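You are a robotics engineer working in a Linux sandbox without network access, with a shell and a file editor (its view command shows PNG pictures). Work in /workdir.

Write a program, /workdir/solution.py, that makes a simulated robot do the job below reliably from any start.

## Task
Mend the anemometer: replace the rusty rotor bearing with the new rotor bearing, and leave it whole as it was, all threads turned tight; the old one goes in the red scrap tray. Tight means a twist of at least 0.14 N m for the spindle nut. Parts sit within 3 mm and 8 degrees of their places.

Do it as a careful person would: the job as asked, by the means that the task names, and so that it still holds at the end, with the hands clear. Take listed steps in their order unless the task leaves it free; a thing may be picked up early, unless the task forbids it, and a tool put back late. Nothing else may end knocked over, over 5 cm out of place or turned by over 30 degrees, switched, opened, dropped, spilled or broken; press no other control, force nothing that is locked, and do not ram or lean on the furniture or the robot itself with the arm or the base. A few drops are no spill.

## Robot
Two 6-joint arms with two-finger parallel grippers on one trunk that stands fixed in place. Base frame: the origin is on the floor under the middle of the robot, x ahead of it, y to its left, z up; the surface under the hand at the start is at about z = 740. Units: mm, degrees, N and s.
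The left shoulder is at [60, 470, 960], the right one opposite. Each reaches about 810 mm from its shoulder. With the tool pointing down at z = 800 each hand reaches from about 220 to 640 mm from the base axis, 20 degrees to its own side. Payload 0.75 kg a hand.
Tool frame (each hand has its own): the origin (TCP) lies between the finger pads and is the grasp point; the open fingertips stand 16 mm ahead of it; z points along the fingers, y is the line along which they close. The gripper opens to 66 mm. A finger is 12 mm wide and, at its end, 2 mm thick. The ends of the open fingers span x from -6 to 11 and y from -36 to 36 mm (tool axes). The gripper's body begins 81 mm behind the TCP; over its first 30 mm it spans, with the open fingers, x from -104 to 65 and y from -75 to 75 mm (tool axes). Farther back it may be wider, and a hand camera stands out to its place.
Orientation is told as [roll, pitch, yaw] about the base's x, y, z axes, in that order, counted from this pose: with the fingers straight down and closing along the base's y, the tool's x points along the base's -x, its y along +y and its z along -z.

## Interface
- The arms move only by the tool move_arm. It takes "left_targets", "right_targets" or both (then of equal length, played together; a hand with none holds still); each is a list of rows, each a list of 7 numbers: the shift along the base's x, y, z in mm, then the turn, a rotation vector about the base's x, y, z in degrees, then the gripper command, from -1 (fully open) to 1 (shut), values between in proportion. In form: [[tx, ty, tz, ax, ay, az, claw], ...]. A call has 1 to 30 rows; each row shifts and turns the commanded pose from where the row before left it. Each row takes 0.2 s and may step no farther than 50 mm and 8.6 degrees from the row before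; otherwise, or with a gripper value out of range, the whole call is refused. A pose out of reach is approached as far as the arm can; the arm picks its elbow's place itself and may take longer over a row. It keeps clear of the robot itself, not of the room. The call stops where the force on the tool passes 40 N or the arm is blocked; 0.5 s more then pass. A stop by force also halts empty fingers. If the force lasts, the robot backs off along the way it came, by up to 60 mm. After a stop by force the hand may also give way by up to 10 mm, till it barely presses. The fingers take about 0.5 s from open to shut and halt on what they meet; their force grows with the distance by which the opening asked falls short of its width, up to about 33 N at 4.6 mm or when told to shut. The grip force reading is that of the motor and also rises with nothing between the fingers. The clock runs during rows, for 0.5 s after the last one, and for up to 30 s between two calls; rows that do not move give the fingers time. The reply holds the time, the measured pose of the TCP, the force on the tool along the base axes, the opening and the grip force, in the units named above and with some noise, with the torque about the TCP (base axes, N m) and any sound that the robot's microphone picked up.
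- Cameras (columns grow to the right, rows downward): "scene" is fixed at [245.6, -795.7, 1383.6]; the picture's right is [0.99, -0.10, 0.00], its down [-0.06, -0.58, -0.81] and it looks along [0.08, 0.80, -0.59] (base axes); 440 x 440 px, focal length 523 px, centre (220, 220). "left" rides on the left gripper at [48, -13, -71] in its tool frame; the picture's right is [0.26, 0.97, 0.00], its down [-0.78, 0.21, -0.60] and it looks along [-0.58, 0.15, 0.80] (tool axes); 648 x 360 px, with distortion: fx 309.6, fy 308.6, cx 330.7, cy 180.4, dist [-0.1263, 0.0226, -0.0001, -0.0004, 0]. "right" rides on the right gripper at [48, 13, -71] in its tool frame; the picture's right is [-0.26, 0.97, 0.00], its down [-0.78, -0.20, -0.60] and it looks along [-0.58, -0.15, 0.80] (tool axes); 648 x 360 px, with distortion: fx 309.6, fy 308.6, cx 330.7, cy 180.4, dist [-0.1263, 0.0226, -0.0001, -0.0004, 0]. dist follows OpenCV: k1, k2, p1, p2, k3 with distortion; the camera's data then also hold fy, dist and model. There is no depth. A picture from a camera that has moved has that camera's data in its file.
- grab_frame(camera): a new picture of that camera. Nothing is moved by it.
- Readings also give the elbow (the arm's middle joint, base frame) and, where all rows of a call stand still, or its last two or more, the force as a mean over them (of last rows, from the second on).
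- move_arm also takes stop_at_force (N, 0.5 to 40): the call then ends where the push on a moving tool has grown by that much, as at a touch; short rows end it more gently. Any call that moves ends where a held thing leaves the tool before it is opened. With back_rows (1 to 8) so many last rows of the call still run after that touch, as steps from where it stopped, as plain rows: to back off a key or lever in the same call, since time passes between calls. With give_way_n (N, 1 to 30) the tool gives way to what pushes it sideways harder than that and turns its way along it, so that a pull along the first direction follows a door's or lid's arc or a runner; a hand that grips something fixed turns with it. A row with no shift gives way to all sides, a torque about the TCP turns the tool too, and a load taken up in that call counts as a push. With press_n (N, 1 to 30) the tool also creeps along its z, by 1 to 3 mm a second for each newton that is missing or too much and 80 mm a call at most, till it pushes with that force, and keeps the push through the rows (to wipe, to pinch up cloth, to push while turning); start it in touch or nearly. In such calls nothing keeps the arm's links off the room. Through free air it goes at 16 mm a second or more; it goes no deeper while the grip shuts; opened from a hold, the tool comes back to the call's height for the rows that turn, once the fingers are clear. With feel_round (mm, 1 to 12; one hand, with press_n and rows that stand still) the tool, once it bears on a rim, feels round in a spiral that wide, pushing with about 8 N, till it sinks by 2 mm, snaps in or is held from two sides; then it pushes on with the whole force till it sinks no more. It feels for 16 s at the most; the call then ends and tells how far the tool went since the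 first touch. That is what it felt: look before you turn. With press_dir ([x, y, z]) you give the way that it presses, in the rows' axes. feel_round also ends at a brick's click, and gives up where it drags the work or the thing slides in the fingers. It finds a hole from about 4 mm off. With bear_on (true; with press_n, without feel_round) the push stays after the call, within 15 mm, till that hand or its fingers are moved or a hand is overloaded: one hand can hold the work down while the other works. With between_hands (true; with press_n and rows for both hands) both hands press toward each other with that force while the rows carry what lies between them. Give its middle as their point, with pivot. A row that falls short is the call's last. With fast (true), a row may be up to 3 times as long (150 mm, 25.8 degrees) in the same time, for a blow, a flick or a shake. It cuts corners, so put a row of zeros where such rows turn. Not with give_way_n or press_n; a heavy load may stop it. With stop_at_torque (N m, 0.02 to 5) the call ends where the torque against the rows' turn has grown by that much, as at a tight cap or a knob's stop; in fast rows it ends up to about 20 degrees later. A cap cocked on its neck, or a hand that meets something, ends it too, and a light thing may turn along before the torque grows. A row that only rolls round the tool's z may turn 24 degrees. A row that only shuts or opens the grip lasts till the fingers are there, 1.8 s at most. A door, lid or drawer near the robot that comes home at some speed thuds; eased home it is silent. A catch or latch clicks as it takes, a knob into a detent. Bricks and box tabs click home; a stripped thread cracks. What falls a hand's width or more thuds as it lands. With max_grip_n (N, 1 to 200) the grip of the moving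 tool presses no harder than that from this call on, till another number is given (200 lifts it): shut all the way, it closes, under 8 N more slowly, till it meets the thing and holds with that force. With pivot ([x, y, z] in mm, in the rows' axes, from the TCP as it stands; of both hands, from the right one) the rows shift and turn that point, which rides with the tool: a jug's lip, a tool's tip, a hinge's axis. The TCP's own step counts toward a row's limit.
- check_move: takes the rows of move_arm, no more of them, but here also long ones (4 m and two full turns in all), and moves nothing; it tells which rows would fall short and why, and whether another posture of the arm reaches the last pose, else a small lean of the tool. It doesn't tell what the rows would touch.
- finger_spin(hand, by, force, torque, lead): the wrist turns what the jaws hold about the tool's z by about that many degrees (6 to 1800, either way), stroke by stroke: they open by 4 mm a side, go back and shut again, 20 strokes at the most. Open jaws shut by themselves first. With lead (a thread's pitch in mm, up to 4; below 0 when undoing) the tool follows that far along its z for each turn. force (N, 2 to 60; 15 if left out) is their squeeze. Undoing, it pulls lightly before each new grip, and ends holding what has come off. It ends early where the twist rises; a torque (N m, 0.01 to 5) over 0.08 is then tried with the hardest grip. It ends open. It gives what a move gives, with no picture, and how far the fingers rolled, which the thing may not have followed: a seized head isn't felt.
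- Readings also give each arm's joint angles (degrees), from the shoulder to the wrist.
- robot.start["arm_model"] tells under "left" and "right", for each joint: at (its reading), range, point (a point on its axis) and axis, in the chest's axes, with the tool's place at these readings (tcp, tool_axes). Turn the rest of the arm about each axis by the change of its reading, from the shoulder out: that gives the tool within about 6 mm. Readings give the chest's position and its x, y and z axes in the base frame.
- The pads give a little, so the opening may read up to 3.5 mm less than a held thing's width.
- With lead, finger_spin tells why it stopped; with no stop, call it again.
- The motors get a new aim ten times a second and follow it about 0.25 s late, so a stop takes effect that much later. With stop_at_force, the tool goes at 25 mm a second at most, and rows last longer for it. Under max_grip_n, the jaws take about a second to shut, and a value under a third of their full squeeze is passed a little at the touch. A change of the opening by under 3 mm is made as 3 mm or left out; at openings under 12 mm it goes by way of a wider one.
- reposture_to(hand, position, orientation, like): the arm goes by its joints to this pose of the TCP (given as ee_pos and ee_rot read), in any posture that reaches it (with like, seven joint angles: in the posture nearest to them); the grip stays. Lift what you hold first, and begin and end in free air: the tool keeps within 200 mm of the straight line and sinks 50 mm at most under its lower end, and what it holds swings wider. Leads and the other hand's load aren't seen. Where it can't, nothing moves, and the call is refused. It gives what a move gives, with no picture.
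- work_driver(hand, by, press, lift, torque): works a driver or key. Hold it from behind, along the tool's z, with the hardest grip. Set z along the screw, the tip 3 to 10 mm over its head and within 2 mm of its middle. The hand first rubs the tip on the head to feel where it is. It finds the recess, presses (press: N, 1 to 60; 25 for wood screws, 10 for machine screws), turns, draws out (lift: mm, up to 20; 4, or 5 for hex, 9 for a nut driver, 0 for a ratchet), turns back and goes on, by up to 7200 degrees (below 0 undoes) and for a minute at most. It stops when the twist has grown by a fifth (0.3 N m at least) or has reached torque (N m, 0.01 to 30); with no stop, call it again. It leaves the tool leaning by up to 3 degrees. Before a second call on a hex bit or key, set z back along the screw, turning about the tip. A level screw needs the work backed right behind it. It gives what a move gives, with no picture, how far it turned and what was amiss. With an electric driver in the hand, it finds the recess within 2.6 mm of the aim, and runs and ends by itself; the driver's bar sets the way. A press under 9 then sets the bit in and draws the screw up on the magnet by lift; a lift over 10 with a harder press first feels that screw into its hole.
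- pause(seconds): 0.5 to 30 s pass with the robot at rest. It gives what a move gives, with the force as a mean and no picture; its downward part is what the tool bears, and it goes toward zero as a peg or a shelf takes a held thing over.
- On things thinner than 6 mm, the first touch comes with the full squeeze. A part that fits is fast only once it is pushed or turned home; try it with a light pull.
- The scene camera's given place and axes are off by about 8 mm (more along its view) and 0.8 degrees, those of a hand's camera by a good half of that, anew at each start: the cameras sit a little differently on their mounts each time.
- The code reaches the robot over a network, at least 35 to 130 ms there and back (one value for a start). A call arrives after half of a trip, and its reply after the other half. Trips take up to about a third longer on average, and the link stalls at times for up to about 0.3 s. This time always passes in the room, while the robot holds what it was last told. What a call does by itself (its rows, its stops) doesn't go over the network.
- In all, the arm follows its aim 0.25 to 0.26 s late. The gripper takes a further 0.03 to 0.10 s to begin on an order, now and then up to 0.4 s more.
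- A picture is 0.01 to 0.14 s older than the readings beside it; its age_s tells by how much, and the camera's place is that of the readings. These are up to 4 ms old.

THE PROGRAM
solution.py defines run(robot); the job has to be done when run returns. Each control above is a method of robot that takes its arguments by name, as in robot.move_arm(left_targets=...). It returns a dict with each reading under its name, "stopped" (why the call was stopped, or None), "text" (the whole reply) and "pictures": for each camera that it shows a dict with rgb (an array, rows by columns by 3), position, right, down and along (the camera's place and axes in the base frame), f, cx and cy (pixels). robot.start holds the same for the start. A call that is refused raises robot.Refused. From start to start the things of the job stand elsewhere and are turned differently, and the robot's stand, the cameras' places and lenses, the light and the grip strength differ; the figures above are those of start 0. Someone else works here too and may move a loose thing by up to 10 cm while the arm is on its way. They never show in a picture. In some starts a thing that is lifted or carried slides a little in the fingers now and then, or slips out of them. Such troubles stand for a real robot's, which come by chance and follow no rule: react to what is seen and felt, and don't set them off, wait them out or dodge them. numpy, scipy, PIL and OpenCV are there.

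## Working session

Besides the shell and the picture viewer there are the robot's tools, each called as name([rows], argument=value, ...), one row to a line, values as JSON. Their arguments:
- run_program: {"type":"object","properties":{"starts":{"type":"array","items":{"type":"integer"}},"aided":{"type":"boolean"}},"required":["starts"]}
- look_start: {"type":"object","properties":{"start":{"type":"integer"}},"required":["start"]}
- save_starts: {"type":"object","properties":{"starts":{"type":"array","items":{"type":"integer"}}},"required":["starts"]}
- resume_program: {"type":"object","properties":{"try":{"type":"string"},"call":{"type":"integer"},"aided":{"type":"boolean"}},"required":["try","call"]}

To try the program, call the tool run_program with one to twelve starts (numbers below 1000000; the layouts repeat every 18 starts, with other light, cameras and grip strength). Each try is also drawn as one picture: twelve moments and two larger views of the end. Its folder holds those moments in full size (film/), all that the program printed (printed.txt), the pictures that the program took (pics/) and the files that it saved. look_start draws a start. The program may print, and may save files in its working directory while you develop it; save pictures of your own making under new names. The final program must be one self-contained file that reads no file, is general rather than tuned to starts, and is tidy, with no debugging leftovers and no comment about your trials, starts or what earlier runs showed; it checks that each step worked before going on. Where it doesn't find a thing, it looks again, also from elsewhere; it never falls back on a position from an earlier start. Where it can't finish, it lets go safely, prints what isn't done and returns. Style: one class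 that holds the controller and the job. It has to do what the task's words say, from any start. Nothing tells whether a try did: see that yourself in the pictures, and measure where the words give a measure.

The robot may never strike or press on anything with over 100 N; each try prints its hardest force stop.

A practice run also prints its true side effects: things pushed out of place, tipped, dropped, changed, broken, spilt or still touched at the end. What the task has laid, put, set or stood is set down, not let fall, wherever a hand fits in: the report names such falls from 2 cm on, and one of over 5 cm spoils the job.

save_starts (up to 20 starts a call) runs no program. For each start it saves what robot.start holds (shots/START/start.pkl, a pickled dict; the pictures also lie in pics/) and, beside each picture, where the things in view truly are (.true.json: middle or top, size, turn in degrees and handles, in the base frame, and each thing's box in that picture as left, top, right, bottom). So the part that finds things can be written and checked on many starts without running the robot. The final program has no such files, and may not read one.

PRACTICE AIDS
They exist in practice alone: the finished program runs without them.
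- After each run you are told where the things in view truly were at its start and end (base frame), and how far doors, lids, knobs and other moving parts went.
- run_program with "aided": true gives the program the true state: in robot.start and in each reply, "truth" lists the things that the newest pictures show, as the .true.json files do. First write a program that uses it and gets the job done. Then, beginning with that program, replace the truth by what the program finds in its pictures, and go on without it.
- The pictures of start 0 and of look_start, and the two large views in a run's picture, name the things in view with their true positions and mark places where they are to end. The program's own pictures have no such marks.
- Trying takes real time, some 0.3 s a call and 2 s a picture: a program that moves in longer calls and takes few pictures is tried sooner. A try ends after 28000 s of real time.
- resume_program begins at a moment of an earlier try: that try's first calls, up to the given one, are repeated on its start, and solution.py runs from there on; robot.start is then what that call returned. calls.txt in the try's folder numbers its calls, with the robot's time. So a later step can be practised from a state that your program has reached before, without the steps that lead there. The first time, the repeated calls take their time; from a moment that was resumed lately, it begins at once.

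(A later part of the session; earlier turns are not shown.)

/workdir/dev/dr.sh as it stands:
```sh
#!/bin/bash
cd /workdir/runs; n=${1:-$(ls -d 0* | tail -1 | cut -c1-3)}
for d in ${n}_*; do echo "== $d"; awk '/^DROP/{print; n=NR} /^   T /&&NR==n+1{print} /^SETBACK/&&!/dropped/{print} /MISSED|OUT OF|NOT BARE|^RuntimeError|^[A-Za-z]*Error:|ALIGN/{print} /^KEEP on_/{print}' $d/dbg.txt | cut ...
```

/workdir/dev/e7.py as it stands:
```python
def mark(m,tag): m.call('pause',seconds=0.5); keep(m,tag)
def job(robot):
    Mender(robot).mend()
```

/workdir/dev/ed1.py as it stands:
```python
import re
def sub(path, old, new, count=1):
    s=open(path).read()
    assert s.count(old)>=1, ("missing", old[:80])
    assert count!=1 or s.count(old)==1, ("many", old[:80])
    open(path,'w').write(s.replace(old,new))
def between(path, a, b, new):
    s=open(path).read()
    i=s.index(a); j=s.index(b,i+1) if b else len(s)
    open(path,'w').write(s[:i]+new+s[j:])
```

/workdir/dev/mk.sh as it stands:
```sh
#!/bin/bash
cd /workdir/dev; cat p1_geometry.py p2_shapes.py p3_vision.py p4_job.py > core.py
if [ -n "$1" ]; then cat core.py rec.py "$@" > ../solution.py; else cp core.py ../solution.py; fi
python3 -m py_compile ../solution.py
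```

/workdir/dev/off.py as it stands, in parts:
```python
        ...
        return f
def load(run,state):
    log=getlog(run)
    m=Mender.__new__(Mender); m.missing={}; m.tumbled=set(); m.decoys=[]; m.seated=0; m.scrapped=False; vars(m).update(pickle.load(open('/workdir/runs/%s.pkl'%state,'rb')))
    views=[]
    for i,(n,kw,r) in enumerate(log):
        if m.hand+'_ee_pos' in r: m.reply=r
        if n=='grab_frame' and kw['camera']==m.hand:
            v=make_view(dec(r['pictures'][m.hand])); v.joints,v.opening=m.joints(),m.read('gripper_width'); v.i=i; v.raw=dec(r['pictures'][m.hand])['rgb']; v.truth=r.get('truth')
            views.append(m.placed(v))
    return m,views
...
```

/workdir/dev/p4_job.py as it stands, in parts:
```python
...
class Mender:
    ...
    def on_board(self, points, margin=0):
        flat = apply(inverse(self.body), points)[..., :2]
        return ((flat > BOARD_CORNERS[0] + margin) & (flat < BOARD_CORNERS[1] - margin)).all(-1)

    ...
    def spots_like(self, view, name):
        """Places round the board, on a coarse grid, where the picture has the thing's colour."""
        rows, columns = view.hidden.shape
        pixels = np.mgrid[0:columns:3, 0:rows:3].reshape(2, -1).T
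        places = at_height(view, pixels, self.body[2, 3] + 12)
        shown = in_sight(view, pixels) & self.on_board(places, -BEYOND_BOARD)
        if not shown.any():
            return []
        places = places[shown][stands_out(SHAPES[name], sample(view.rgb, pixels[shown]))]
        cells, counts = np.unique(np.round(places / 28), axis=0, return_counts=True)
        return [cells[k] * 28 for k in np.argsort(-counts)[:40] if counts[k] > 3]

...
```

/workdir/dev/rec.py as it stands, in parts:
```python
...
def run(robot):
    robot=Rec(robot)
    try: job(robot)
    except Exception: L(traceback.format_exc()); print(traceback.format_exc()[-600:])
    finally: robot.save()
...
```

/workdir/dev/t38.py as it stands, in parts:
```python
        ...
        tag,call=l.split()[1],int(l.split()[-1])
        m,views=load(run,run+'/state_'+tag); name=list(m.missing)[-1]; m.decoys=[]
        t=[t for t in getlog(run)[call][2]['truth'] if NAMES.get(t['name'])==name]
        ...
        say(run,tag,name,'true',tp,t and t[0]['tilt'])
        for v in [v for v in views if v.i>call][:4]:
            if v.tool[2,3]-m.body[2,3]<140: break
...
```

```bash
cd /workdir/dev; python3 - <<'E'
from ed1 import *
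sub('off.py','def load(run,state):','def load(run,state,lo=0,hi=10**9):')
sub('off.py',"kw['camera']==m.hand:","kw['camera']==m.hand and lo<i<hi:")
sub('t38.py',"load(run,run+'/state_'+tag)","load(run,run+'/state_'+tag,call,call+(120 if '6' in run[-1] and tag=='drop1' else 30))")
sub('t38.py',"if v.i>call][:4]","if v.i>call][:30 if '6' in run[-1] else 3]")
sub('p4_job.py','''        return [cells[k] * 28 for k in np.argsort(-counts)[:40] if counts[k] > 3]''','''        cells, counts = cells[counts > 3] * 28, counts[counts > 3]
        return cells[np.lexsort([-counts, ~self.on_board(cells, 10)])[:40]]''')
E
./mk.sh e7.py; python3 t38.py 045_start14 045_start6 | awk '{printf "%s;", $0} /true/{print ""}' | sed 's/  */ /g'
```

```text
045_start14 drop1 nut true [-86. -24. 10.] 180;
 119 2 spots 1.3s False; 122 3 spots 2.4s (([-86.99, -23.02, 9.85]), 178); 126 0 spots 0.0s False;045_start14 drop2 cowl true [-20. -40. 17.] 0;
 159 28 spots 6.1s (([-20.48, -40.07, 16.15]), 0);045_start14 drop3 rotor true [-24. 110. 21.] 0;
 237 40 spots 7.0s (([ -7.57, 121.76, 20.63]), 0);045_start14 drop4 rusty bearing true [ 26. -232. 11.] 0;
 365 5 spots 1.3s (([ 22.53, -232.15, 10.21]), 0);045_start14 drop5 new bearing true [ 71. -55. 7.] 0;
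 465 20 spots 2.9s (([ 71.21, -56.19, 6.46]), 0); 468 18 spots 2.6s (([ 70.41, -56.84, 7.18]), 0);045_start14 drop6 nut true [ -83. -124. 13.] 90;
 693 3 spots 2.5s (([ -84.59, -123.11, 13.01]), 88);045_start6 drop1 nut true [ 1415. -1303. -737.] 90;
 119 0 spots 0.0s False; 122 0 spots 0.0s False; 125 0 spots 0.0s False; 128 0 spots 0.0s False; 131 0 spots 0.0s False; 134 0 spots 0.0s False; 137 0 spots 0.0s False; 140 0 spots 0.0s False; 143 0 spots 0.0s False; 146 0 spots 0.0s False; 149 0 spots 0.0s False; 152 0 spots 0.0s False; 155 0 spots 0.0s False; 158 0 spots 0.0s False; 161 0 spots 0.0s False; 164 0 spots 0.0s False; 167 0 spots 0.0s False; 170 0 spots 0.0s False; 173 5 spots 2.6s False; 176 4 spots 2.1s False; 179 5 spots 2.6s False; 182 5 spots 2.6s False; 185 3 spots 2.0s False; 188 4 spots 2.5s False; 191 1 spots 0.9s False; 194 1 spots 0.9s False; 197 0 spots 0.0s False; 200 0 spots 0.0s False; 203 2 spots 1.4s False; 207 0 spots 0.0s False;045_start6 drop2 cowl true [ 1. 0. 103.] 0;
 246 40 spots 8.1s (([26.54, 30.38, 29.72]), 84); 249 40 spots 8.3s False; 252 40 spots 8.2s False; 255 40 spots 8.0s False; 258 37 spots 8.2s (([52.2 , 21.9 , 19.91]), 82); 261 40 spots 8.1s False; 264 40 spots 7.9s (([-29.92, 45.95, 29.15]), 88); 267 34 spots 6.7s False;045_start6 drop3 rotor true [-60. 33. 21.] 0;
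 861 36 spots 6.5s (([-55.25, 51.38, 19.05]), 0); 864 33 spots 5.4s False; 867 40 spots 7.1s (([-55.48, 51.32, 18.56]), 0); 870 29 spots 5.6s (([-55.55, 52.23, 19.48]), 0); 873 15 spots 2.8s False; 876 40 spots 7.3s (([-55.81, 50.8 , 20.57]), 0); 879 27 spots 5.1s (([-54.96, 51.93, 18.9 ]), 0); 882 37 spots 6.0s False;
```

```bash
cd /workdir/dev; sed -i 's/^SEED=1/SEED=2/' g1.py; python3 clean.py; ./mk.sh g1.py
```

```text
leftover set()
1879 lines
```

run_program(starts=[13,0,2,12,16,7], aided=true)

```text
start 13: the program ran to its end; ended at 943 s after 667 calls; force stops 0; side effects: anemometer worn was dropped, not set down; picture: runs/046_start13/film.png
truly, at the start (base frame, mm): new rotor bearing middle [359.0, -178.0, 757.0], turned -124.0 degrees; cup rotor middle [447.0, -79.0, 836.0], turned -90.0 degrees; rain cowl middle [450.0, -60.0, 853.0], turned -90.0 degrees; spindle nut middle [450.0, -60.0, 870.0], turned -90.0 degrees; rusty rotor bearing middle [450.0, -60.0, 819.0], turned -90.0 degrees; red scrap tray inside top [391.0, -294.0, 754.0], turned -49.0 degrees; scrap tray middle [391.0, -294.0, 764.0], turned -49.0 degrees; anemometer body middle [450.0, -60.0, 811.0], turned -90.0 degrees; anemometer kit board middle [420.0, -60.0, 749.0], turned -90.0 degrees
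truly, at the end (base frame, mm): new rotor bearing middle [449.0, -61.0, 819.0], turned -124.0 degrees; cup rotor middle [435.0, -48.0, 836.0], turned 148.0 degrees; rain cowl middle [450.0, -60.0, 853.0], turned 166.0 degrees; spindle nut middle [449.0, -61.0, 870.0], turned -64.0 degrees; rusty rotor bearing middle [398.0, -250.0, 768.0], turned 39.0 degrees; red scrap tray inside top [396.0, -291.0, 754.0], turned -51.0 degrees; anemometer body middle [449.0, -61.0, 811.0], turned -90.0 degrees; anemometer kit board middle [420.0, -60.0, 749.0], turned -90.0 degrees; anemometer leaflet middle [735.0, -83.0, 873.0], turned -92.0 degrees; scrap tray middle [396.0, -291.0, 764.0], turned -51.0 degrees
The anemometer has its new bearing, the nut is tight and the rusty bearing is in the tray.

start 0: the program ran to its end; ended at 2089 s after 1404 calls; force stops 0; side effects: anemometer worn is still touched; anemometer scrap is still touched; anemometer worn was dropped, not set down; picture: runs/046_start0/film.png
truly, at the start (base frame, mm): new rotor bearing middle [327.0, -190.0, 757.0], turned -45.0 degrees; cup rotor middle [347.0, -79.0, 836.0], turned -90.0 degrees; rain cowl middle [350.0, -60.0, 853.0], turned -90.0 degrees; spindle nut middle [350.0, -60.0, 870.0], turned -90.0 degrees; rusty rotor bearing middle [350.0, -60.0, 819.0], turned -90.0 degrees; red scrap tray inside top [390.0, -320.0, 754.0], turned -90.0 degrees; anemometer body middle [350.0, -60.0, 811.0], turned -90.0 degrees; anemometer kit board middle [320.0, -60.0, 749.0], turned -90.0 degrees; anemometer leaflet middle [628.0, -65.0, 873.0], turned -81.0 degrees; scrap tray middle [390.0, -320.0, 764.0], turned -90.0 degrees
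truly, at the end (base frame, mm): new rotor bearing middle [327.0, -190.0, 757.0], turned -45.0 degrees; cup rotor middle [258.0, 14.0, 771.0], turned -114.0 degrees; rain cowl middle [405.0, -173.0, 757.0], turned -142.0 degrees; spindle nut middle [363.0, -221.0, 763.0], turned 49.0 degrees; rusty rotor bearing middle [488.0, -373.0, 929.0], turned -83.0 degrees; red scrap tray inside top [522.0, -350.0, 918.0], turned 7.0 degrees; scrap tray middle [523.0, -350.0, 928.0], turned 7.0 degrees; anemometer leaflet middle [628.0, -65.0, 873.0], turned -81.0 degrees; anemometer body middle [350.0, -60.0, 811.0], turned -91.0 degrees; orange t-shirt middle [532.0, 463.0, 784.0], its own corners (two of the hem, then the upper outer ends) [[524.0, 557.0, 744.0], [552.0, 453.0, 742.0], [403.0, 544.0, 752.0], [592.0, 532.0, 741.0]], the middle of its top edge [500.0, 353.0, 744.0], 12% lying open; anemometer kit board middle [320.0, -60.0, 749.0], turned -90.0 degrees
Stopped because the tray cannot be made out. Not done: the new bearing is not fitted; the rotor is not fitted; the cowl is not fitted; the nut is not fitted; the rusty bearing is not in the tray.

start 2: the program ran to its end; ended at 1968 s after 1221 calls; force stops 0; side effects: none; picture: runs/046_start2/film.png
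truly, at the start (base frame, mm): new rotor bearing middle [467.0, 22.0, 757.0], turned 12.0 degrees; cup rotor middle [447.0, -79.0, 836.0], turned -90.0 degrees; rain cowl middle [450.0, -60.0, 853.0], turned -90.0 degrees; spindle nut middle [450.0, -60.0, 870.0], turned -90.0 degrees; rusty rotor bearing middle [450.0, -60.0, 819.0], turned -90.0 degrees; red scrap tray inside top [416.0, -235.0, 754.0], turned -36.0 degrees; scrap tray middle [416.0, -235.0, 764.0], turned -36.0 degrees; anemometer body middle [450.0, -60.0, 811.0], turned -90.0 degrees; anemometer kit board middle [420.0, -60.0, 749.0], turned -90.0 degrees; anemometer leaflet middle [764.0, -102.0, 873.0], turned -106.0 degrees
truly, at the end (base frame, mm): new rotor bearing middle [119.0, -194.0, 53.0], turned -40.0 degrees; cup rotor middle [391.0, 67.0, 771.0], turned -92.0 degrees; rain cowl middle [379.0, -162.0, 757.0], turned 145.0 degrees; spindle nut middle [339.0, -290.0, 762.0], turned -108.0 degrees; rusty rotor bearing middle [419.0, -238.0, 761.0], turned -150.0 degrees; red scrap tray inside top [417.0, -236.0, 754.0], turned -37.0 degrees; anemometer body middle [450.0, -59.0, 811.0], turned -91.0 degrees; anemometer kit board middle [420.0, -60.0, 749.0], turned -90.0 degrees; scrap tray middle [417.0, -236.0, 764.0], turned -37.0 degrees; anemometer leaflet middle [764.0, -102.0, 873.0], turned -106.0 degrees
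Stopped because the new bearing is no longer in its place. Not done: the new bearing is not fitted; the rotor is not fitted; the cowl is not fitted; the nut is not fitted.

start 12: the program ran to its end; ended at 675 s after 474 calls; force stops 0; side effects: none; picture: runs/046_start12/film.png
truly, at the start (base frame, mm): new rotor bearing middle [485.0, -184.0, 757.0], turned 56.0 degrees; cup rotor middle [447.0, -79.0, 836.0], turned -90.0 degrees; rain cowl middle [450.0, -60.0, 853.0], turned -90.0 degrees; spindle nut middle [450.0, -60.0, 870.0], turned -90.0 degrees; rusty rotor bearing middle [450.0, -60.0, 819.0], turned -90.0 degrees; red scrap tray inside top [374.0, -251.0, 754.0], turned -169.0 degrees; anemometer body middle [450.0, -60.0, 811.0], turned -90.0 degrees; scrap tray middle [374.0, -251.0, 764.0], turned -169.0 degrees; anemometer kit board middle [420.0, -60.0, 749.0], turned -90.0 degrees
truly, at the end (base frame, mm): cup rotor middle [448.0, -79.0, 836.0], turned -88.0 degrees; rain cowl middle [353.0, 2.0, 757.0], turned 76.0 degrees; spindle nut middle [340.0, -113.0, 762.0], turned 32.0 degrees; rusty rotor bearing middle [374.0, -250.0, 761.0], turned -18.0 degrees; red scrap tray inside top [374.0, -251.0, 754.0], turned -169.0 degrees; anemometer body middle [450.0, -60.0, 811.0], turned -89.0 degrees; anemometer kit board middle [420.0, -60.0, 749.0], turned -90.0 degrees; scrap tray middle [374.0, -251.0, 764.0], turned -169.0 degrees; anemometer leaflet middle [734.0, 30.0, 873.0], turned -93.0 degrees
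Stopped because a place is out of the arm's reach. Not done: the cowl is not fitted; the nut is not fitted.

start 16: the program ran to its end; ended at 751 s after 526 calls; force stops 0; side effects: none; picture: runs/046_start16/film.png
truly, at the start (base frame, mm): new rotor bearing middle [378.0, -16.0, 757.0], turned -99.0 degrees; cup rotor middle [347.0, -129.0, 836.0], turned -90.0 degrees; rain cowl middle [350.0, -110.0, 853.0], turned -90.0 degrees; spindle nut middle [350.0, -110.0, 870.0], turned -90.0 degrees; rusty rotor bearing middle [350.0, -110.0, 819.0], turned -90.0 degrees; red scrap tray inside top [324.0, -323.0, 754.0], turned -24.0 degrees; anemometer body middle [350.0, -110.0, 811.0], turned -90.0 degrees; anemometer kit board middle [320.0, -110.0, 749.0], turned -90.0 degrees; scrap tray middle [324.0, -323.0, 764.0], turned -24.0 degrees; anemometer leaflet middle [655.0, -93.0, 873.0], turned -78.0 degrees
truly, at the end (base frame, mm): new rotor bearing middle [349.0, -111.0, 819.0], turned 12.0 degrees; cup rotor middle [375.0, 19.0, 771.0], turned 76.0 degrees; rain cowl middle [428.0, -228.0, 757.0], turned 180.0 degrees; spindle nut middle [286.0, -252.0, 762.0], turned 71.0 degrees; rusty rotor bearing middle [326.0, -326.0, 761.0], turned -81.0 degrees; red scrap tray inside top [325.0, -327.0, 754.0], turned -22.0 degrees; anemometer body middle [349.0, -111.0, 811.0], turned -90.0 degrees; anemometer kit board middle [320.0, -110.0, 749.0], turned -90.0 degrees; anemometer leaflet middle [655.0, -93.0, 873.0], turned -78.0 degrees; orange t-shirt middle [532.0, 413.0, 784.0], its own corners (two of the hem, then the upper outer ends) [[524.0, 507.0, 744.0], [552.0, 403.0, 742.0], [404.0, 494.0, 752.0], [592.0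, 482.0, 741.0]], the middle of its top edge [500.0, 303.0, 744.0], 12% lying open; scrap tray middle [325.0, -327.0, 764.0], turned -22.0 degrees
Stopped because the rotor lies upside down. Not done: the rotor is not fitted; the cowl is not fitted; the nut is not fitted.

start 7: the program ran to its end; ended at 732 s after 530 calls; force stops 0; side effects: none; picture: runs/046_start7/film.png
truly, at the start (base frame, mm): new rotor bearing middle [323.0, -190.0, 757.0], turned 112.0 degrees; cup rotor middle [447.0, -79.0, 836.0], turned -90.0 degrees; rain cowl middle [450.0, -60.0, 853.0], turned -90.0 degrees; spindle nut middle [450.0, -60.0, 870.0], turned -90.0 degrees; rusty rotor bearing middle [450.0, -60.0, 819.0], turned -90.0 degrees; red scrap tray inside top [417.0, -301.0, 754.0], turned -160.0 degrees; anemometer body middle [450.0, -60.0, 811.0], turned -90.0 degrees; anemometer kit board middle [420.0, -60.0, 749.0], turned -90.0 degrees; scrap tray middle [417.0, -301.0, 764.0], turned -160.0 degrees
truly, at the end (base frame, mm): new rotor bearing middle [450.0, -59.0, 819.0], turned 109.0 degrees; cup rotor middle [548.0, -179.0, 768.0], turned -151.0 degrees; rain cowl middle [517.0, -353.0, 757.0], turned -122.0 degrees; spindle nut middle [331.0, -121.0, 760.0], turned 38.0 degrees; rusty rotor bearing middle [417.0, -305.0, 768.0], turned -161.0 degrees; red scrap tray inside top [417.0, -301.0, 754.0], turned -160.0 degrees; anemometer body middle [450.0, -60.0, 811.0], turned -91.0 degrees; anemometer kit board middle [420.0, -60.0, 749.0], turned -90.0 degrees; scrap tray middle [417.0, -301.0, 764.0], turned -160.0 degrees; anemometer leaflet middle [730.0, -57.0, 873.0], turned -85.0 degrees
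Stopped because the rotor lies upside down. Not done: the rotor is not fitted; the cowl is not fitted; the nut is not fitted.
```

```bash
cd /workdir/dev; ./dr.sh | grep -v KEEP
```

```text
== 046_start0
DROP nut #112 [ 394.17 -137.55  906.73]
   T spindle nut [370.0, -101.0, 770.0] yaw 1.0 tilt 180 [760.0, 780.0]
DROP cowl #167 [ 423.4  -206.19  909.33]
   T rain cowl [405.0, -173.0, 757.0] yaw -142.0 tilt 0 [750.0, 764.0]
DROP rotor #222 [283.09  23.81 913.81]
   T cup rotor [278.0, -6.0, 771.0] yaw -110.0 tilt 0 [750.0, 792.0]
DROP rusty bearing #373 [ 389.1  -331.03  896.61]
   T rusty rotor bearing [367.0, -288.0, 761.0] yaw -175.0 tilt 0 [754.0, 768.0]
SETBACK the fingers did not close on the rusty bearing
SETBACK the tray cannot be made out
SETBACK the tray cannot be made out
SETBACK the tray cannot be made out
SETBACK the tray cannot be made out
SETBACK the tray cannot be made out
SETBACK the tray cannot be made out
SETBACK the tray cannot be made out
SETBACK the tray cannot be made out
SETBACK the tray cannot be made out
SETBACK the tray cannot be made out
SETBACK the tray cannot be made out
SETBACK the tray cannot be made out
SETBACK the tray cannot be made out
SETBACK the tray cannot be made out
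SETBACK the tray cannot be made out
SETBACK the tray cannot be made out
InterruptedError: the tray cannot be made out
== 046_start12
DROP nut #110 [ 326.63 -115.16  796.46]
   T spindle nut [340.0, -113.0, 762.0] yaw 32.0 tilt 60 [746.0, 778.0]
DROP cowl #153 [348.12  -0.66 900.33]
   T rain cowl [353.0, 2.0, 757.0] yaw 76.0 tilt 180 [750.0, 764.0]
DROP rotor #204 [ 479.74 -326.68  810.73]
   T cup rotor [465.0, -333.0, 771.0] yaw -161.0 tilt 0 [750.0, 792.0]
DROP rusty bearing #301 [ 372.72 -247.68  798.6 ]
   T rusty rotor bearing [373.0, -251.0, 761.0] yaw -36.0 tilt 0 [754.0, 768.0]
DROP new bearing #355 [ 478.24 -184.39  861.12]
   T new rotor bearing [479.0, -188.0, 757.0] yaw 56.0 tilt 0 [750.0, 764.0]
DROP rotor #453 [446.87 -55.58 910.87]
   T cup rotor [448.0, -79.0, 836.0] yaw -88.0 tilt 0 [815.0, 858.0]
RuntimeError: a place is out of the arm's reach
== 046_start13
DROP nut #101 [ 347.25 -119.59  902.09]
   T spindle nut [345.0, -109.0, 760.0] yaw 39.0 tilt 0 [750.0, 770.0]
DROP cowl #139 [ 496.14 -375.82  907.24]
   T rain cowl [477.0, -335.0, 757.0] yaw -118.0 tilt 0 [750.0, 764.0]
DROP rusty bearing #286 [ 406.47 -295.56  901.99]
   T rusty rotor bearing [398.0, -250.0, 768.0] yaw 38.0 tilt 90 [749.0, 787.0]
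SETBACK the new bearing slipped out of the fingers
DROP cowl #446 [ 428.75 -264.49  923.36]
   T rain cowl [392.0, -304.0, 761.0] yaw 29.0 tilt 180 [754.0, 768.0]
== 046_start16
DROP new bearing #53 [380.65 -22.74 882.69]
   T new rotor bearing [376.0, -21.0, 757.0] yaw -99.0 tilt 0 [750.0, 764.0]
DROP nut #154 [ 361.3  -144.36  903.63]
   T spindle nut [286.0, -251.0, 762.0] yaw 65.0 tilt 59 [742.0, 783.0]
DROP cowl #200 [ 391.72 -180.53  904.68]
   T rain cowl [439.0, -154.0, 757.0] yaw -42.0 tilt 180 [750.0, 764.0]
DROP rotor #281 [284.26   9.11 905.79]
   T cup rotor [281.0, -22.0, 771.0] yaw -116.0 tilt 0 [750.0, 792.0]
DROP new bearing #415 [ 439.66 -374.83  871.41]
   T new rotor bearing [438.0, -371.0, 757.0] yaw 5.0 tilt 0 [750.0, 764.0]
DROP rotor #506 [ 354.84 -115.44  903.84]
   T cup rotor [375.0, 19.0, 771.0] yaw 76.0 tilt 180 [750.0, 792.0]
RuntimeError: the rotor lies upside down
== 046_start2
DROP nut #103 [402.29 -90.16 896.74]
   T spindle nut [356.0, -118.0, 760.0] yaw -158.0 tilt 180 [750.0, 770.0]
DROP cowl #141 [ 330.46 -159.08  909.64]
   T rain cowl [379.0, -162.0, 757.0] yaw 145.0 tilt 180 [750.0, 764.0]
SETBACK the new bearing cannot be got at
SETBACK the rotor cannot be got at
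DROP rusty bearing #357 [ 429.35 -164.25  899.79]
   T rusty rotor bearing [435.0, -135.0, 757.0] yaw -85.0 tilt 0 [750.0, 764.0]
DROP new bearing #408 [428.42 -61.85 914.05]
   T new rotor bearing [119.0, -194.0, 53.0] yaw -40.0 tilt 180 [46.0, 60.0]
SETBACK the new bearing is no longer in its place
SETBACK the fingers did not close on the new bearing
SETBACK the new bearing is no longer in its place
SETBACK the new bearing is no longer in its place
SETBACK the new bearing is no longer in its place
SETBACK the fingers did not close on the new bearing
SETBACK the new bearing is no longer in its place
SETBACK the new bearing is no longer in its place
SETBACK the fingers did not close on the new bearing
SETBACK the new bearing is no longer in its place
SETBACK the new bearing is no longer in its place
SETBACK the new bearing is no longer in its place
SETBACK the new bearing is no longer in its place
SETBACK the fingers did not close on the new bearing
SETBACK the new bearing is no longer in its place
InterruptedError: the new bearing is no longer in its place
== 046_start7
DROP nut #113 [ 335.05 -122.45  881.47]
   T spindle nut [331.0, -121.0, 760.0] yaw 38.0 tilt 0 [750.0, 770.0]
DROP cowl #152 [ 522.09 -377.36  903.23]
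   T rain cowl [517.0, -352.0, 757.0] yaw -122.0 tilt 0 [750.0, 764.0]
DROP rotor #203 [ 500.5  -185.11  901.53]
   T cup rotor [474.0, -157.0, 771.0] yaw -170.0 tilt 0 [750.0, 792.0]
DROP rusty bearing #333 [ 424.99 -222.3   898.73]
   T rusty rotor bearing [432.0, -138.0, 764.0] yaw 79.0 tilt 90 [745.0, 783.0]
DROP new bearing #422 [ 316.03 -201.18  852.41]
   T new rotor bearing [315.0, -197.0, 757.0] yaw 111.0 tilt 0 [750.0, 764.0]
DROP rotor #513 [454.19 -62.7  919.7 ]
   T cup rotor [548.0, -179.0, 768.0] yaw -151.0 tilt 175 [738.0, 798.0]
RuntimeError: the rotor lies upside down
```

```bash
cd /workdir/dev; ls; wc -l p1_geometry.py p2_shapes.py p3_vision.py p4_job.py; cat mk.sh; cat e7.py; cat g1.py; ls /workdir/runs | tail -20
```

```text
a.txt
b.txt
base.py
br.sh
clean.py
core.py
dbg.sh
dims.pkl
dr.sh
e1.py
e10.py
e2.py
e3.py
e4.py
e5.py
e6.py
e7.py
e8.py
e9.py
ed1.py
ed2.py
ex.py
f1.py
f2.py
f3.py
final.txt
fit1.pkl
fit2.pkl
g1.py
geo.py
k.py
lay.pkl
mk.sh
mont.py
off.py
p1_geometry.py
p2_old.txt
p2_shapes.py
p2_v3.txt
p3_v3.txt
p3_vision.py
p4_job.py
p4_old.txt
p4_v1.txt
p4_v2.txt
p4_v3.txt
rec.py
sm.sh
t1.py
t10.py
t11.py
t12.py
t13.py
t14.py
t15.py
t16.py
t17.py
t18.py
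t19.py
t2.py
t20.py
t21.py
t22.py
t23.py
t24.py
t25.py
t26.py
t27.py
t28.py
t29.py
t3.py
t30.py
t31.py
t32.py
t33.py
t34.py
t35.py
t36.py
t37.py
t38.py
t4.py
t5.py
t6.py
t7.py
t8.py
t9.py
  162 p1_geometry.py
  308 p2_shapes.py
  275 p3_vision.py
 1159 p4_job.py
 1904 total
#!/bin/bash
cd /workdir/dev; cat p1_geometry.py p2_shapes.py p3_vision.py p4_job.py > core.py
if [ -n "$1" ]; then cat core.py rec.py "$@" > ../solution.py; else cp core.py ../solution.py; fi
python3 -m py_compile ../solution.py
def mark(m,tag): m.call('pause',seconds=0.5); keep(m,tag)
def job(robot):
    Mender(robot).mend()
def mark(m,tag): m.call('pause',seconds=0.5); keep(m,tag)
KEYS={'nut':'nut','cowl':'cowl','rotor':'cup rotor','rusty bearing':'rusty','new bearing':'new rotor'}
class Clumsy(Mender):
    """practice only: lets each part fall once on its way off and once on its way on"""
    dropped=set(); rng=None
    def play(self,steps,**o):
        key=(self.held,self.scrapped and self.held!='rusty bearing')
        if Clumsy.rng is None: Clumsy.rng=np.random.default_rng(int(abs(self.robot.start['right_ee_pos'][0])*10)+SEED)
        length=sum(np.linalg.norm(s[:3]) for s in steps)
        if self.held and key not in self.dropped and length>60 and not self.on_spindle(self.guided()) and self.rng.random()<0.7:
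            k=int(self.rng.integers(1,len(steps)))
            self.dropped.add(key); name=self.held
            rows=[[*map(float,s[:3]),*map(float,np.degrees(s[3:])),1.0 if i<k else 0.2-PARTS[name].width/33] for i,s in enumerate(steps[:k+2])][:30]
            self.call('move_arm',**{self.hand+'_targets':rows}); self.aim=self.read_pose(self.reply); self.claws[self.hand]=rows[-1][-1]
            L('DROP',name,'#%d'%(len(self.robot.log)-1),self.guided()[:3,3]); self.lose(name); self.call('pause',seconds=3); tr(self,KEYS[name]); keep(self,'drop%d'%len(self.dropped))
            raise InterruptedError('dropped')
        return super().play(steps,**o)
SEED=2
def job(robot):
    Clumsy(robot).mend()
043_start8
043_start9
044_start10
044_start12
044_start13
044_start15
044_start17
044_start23
044_start32
044_start9
045_start1
045_start13
045_start14
045_start6
046_start0
046_start12
046_start13
046_start16
046_start2
046_start7
```

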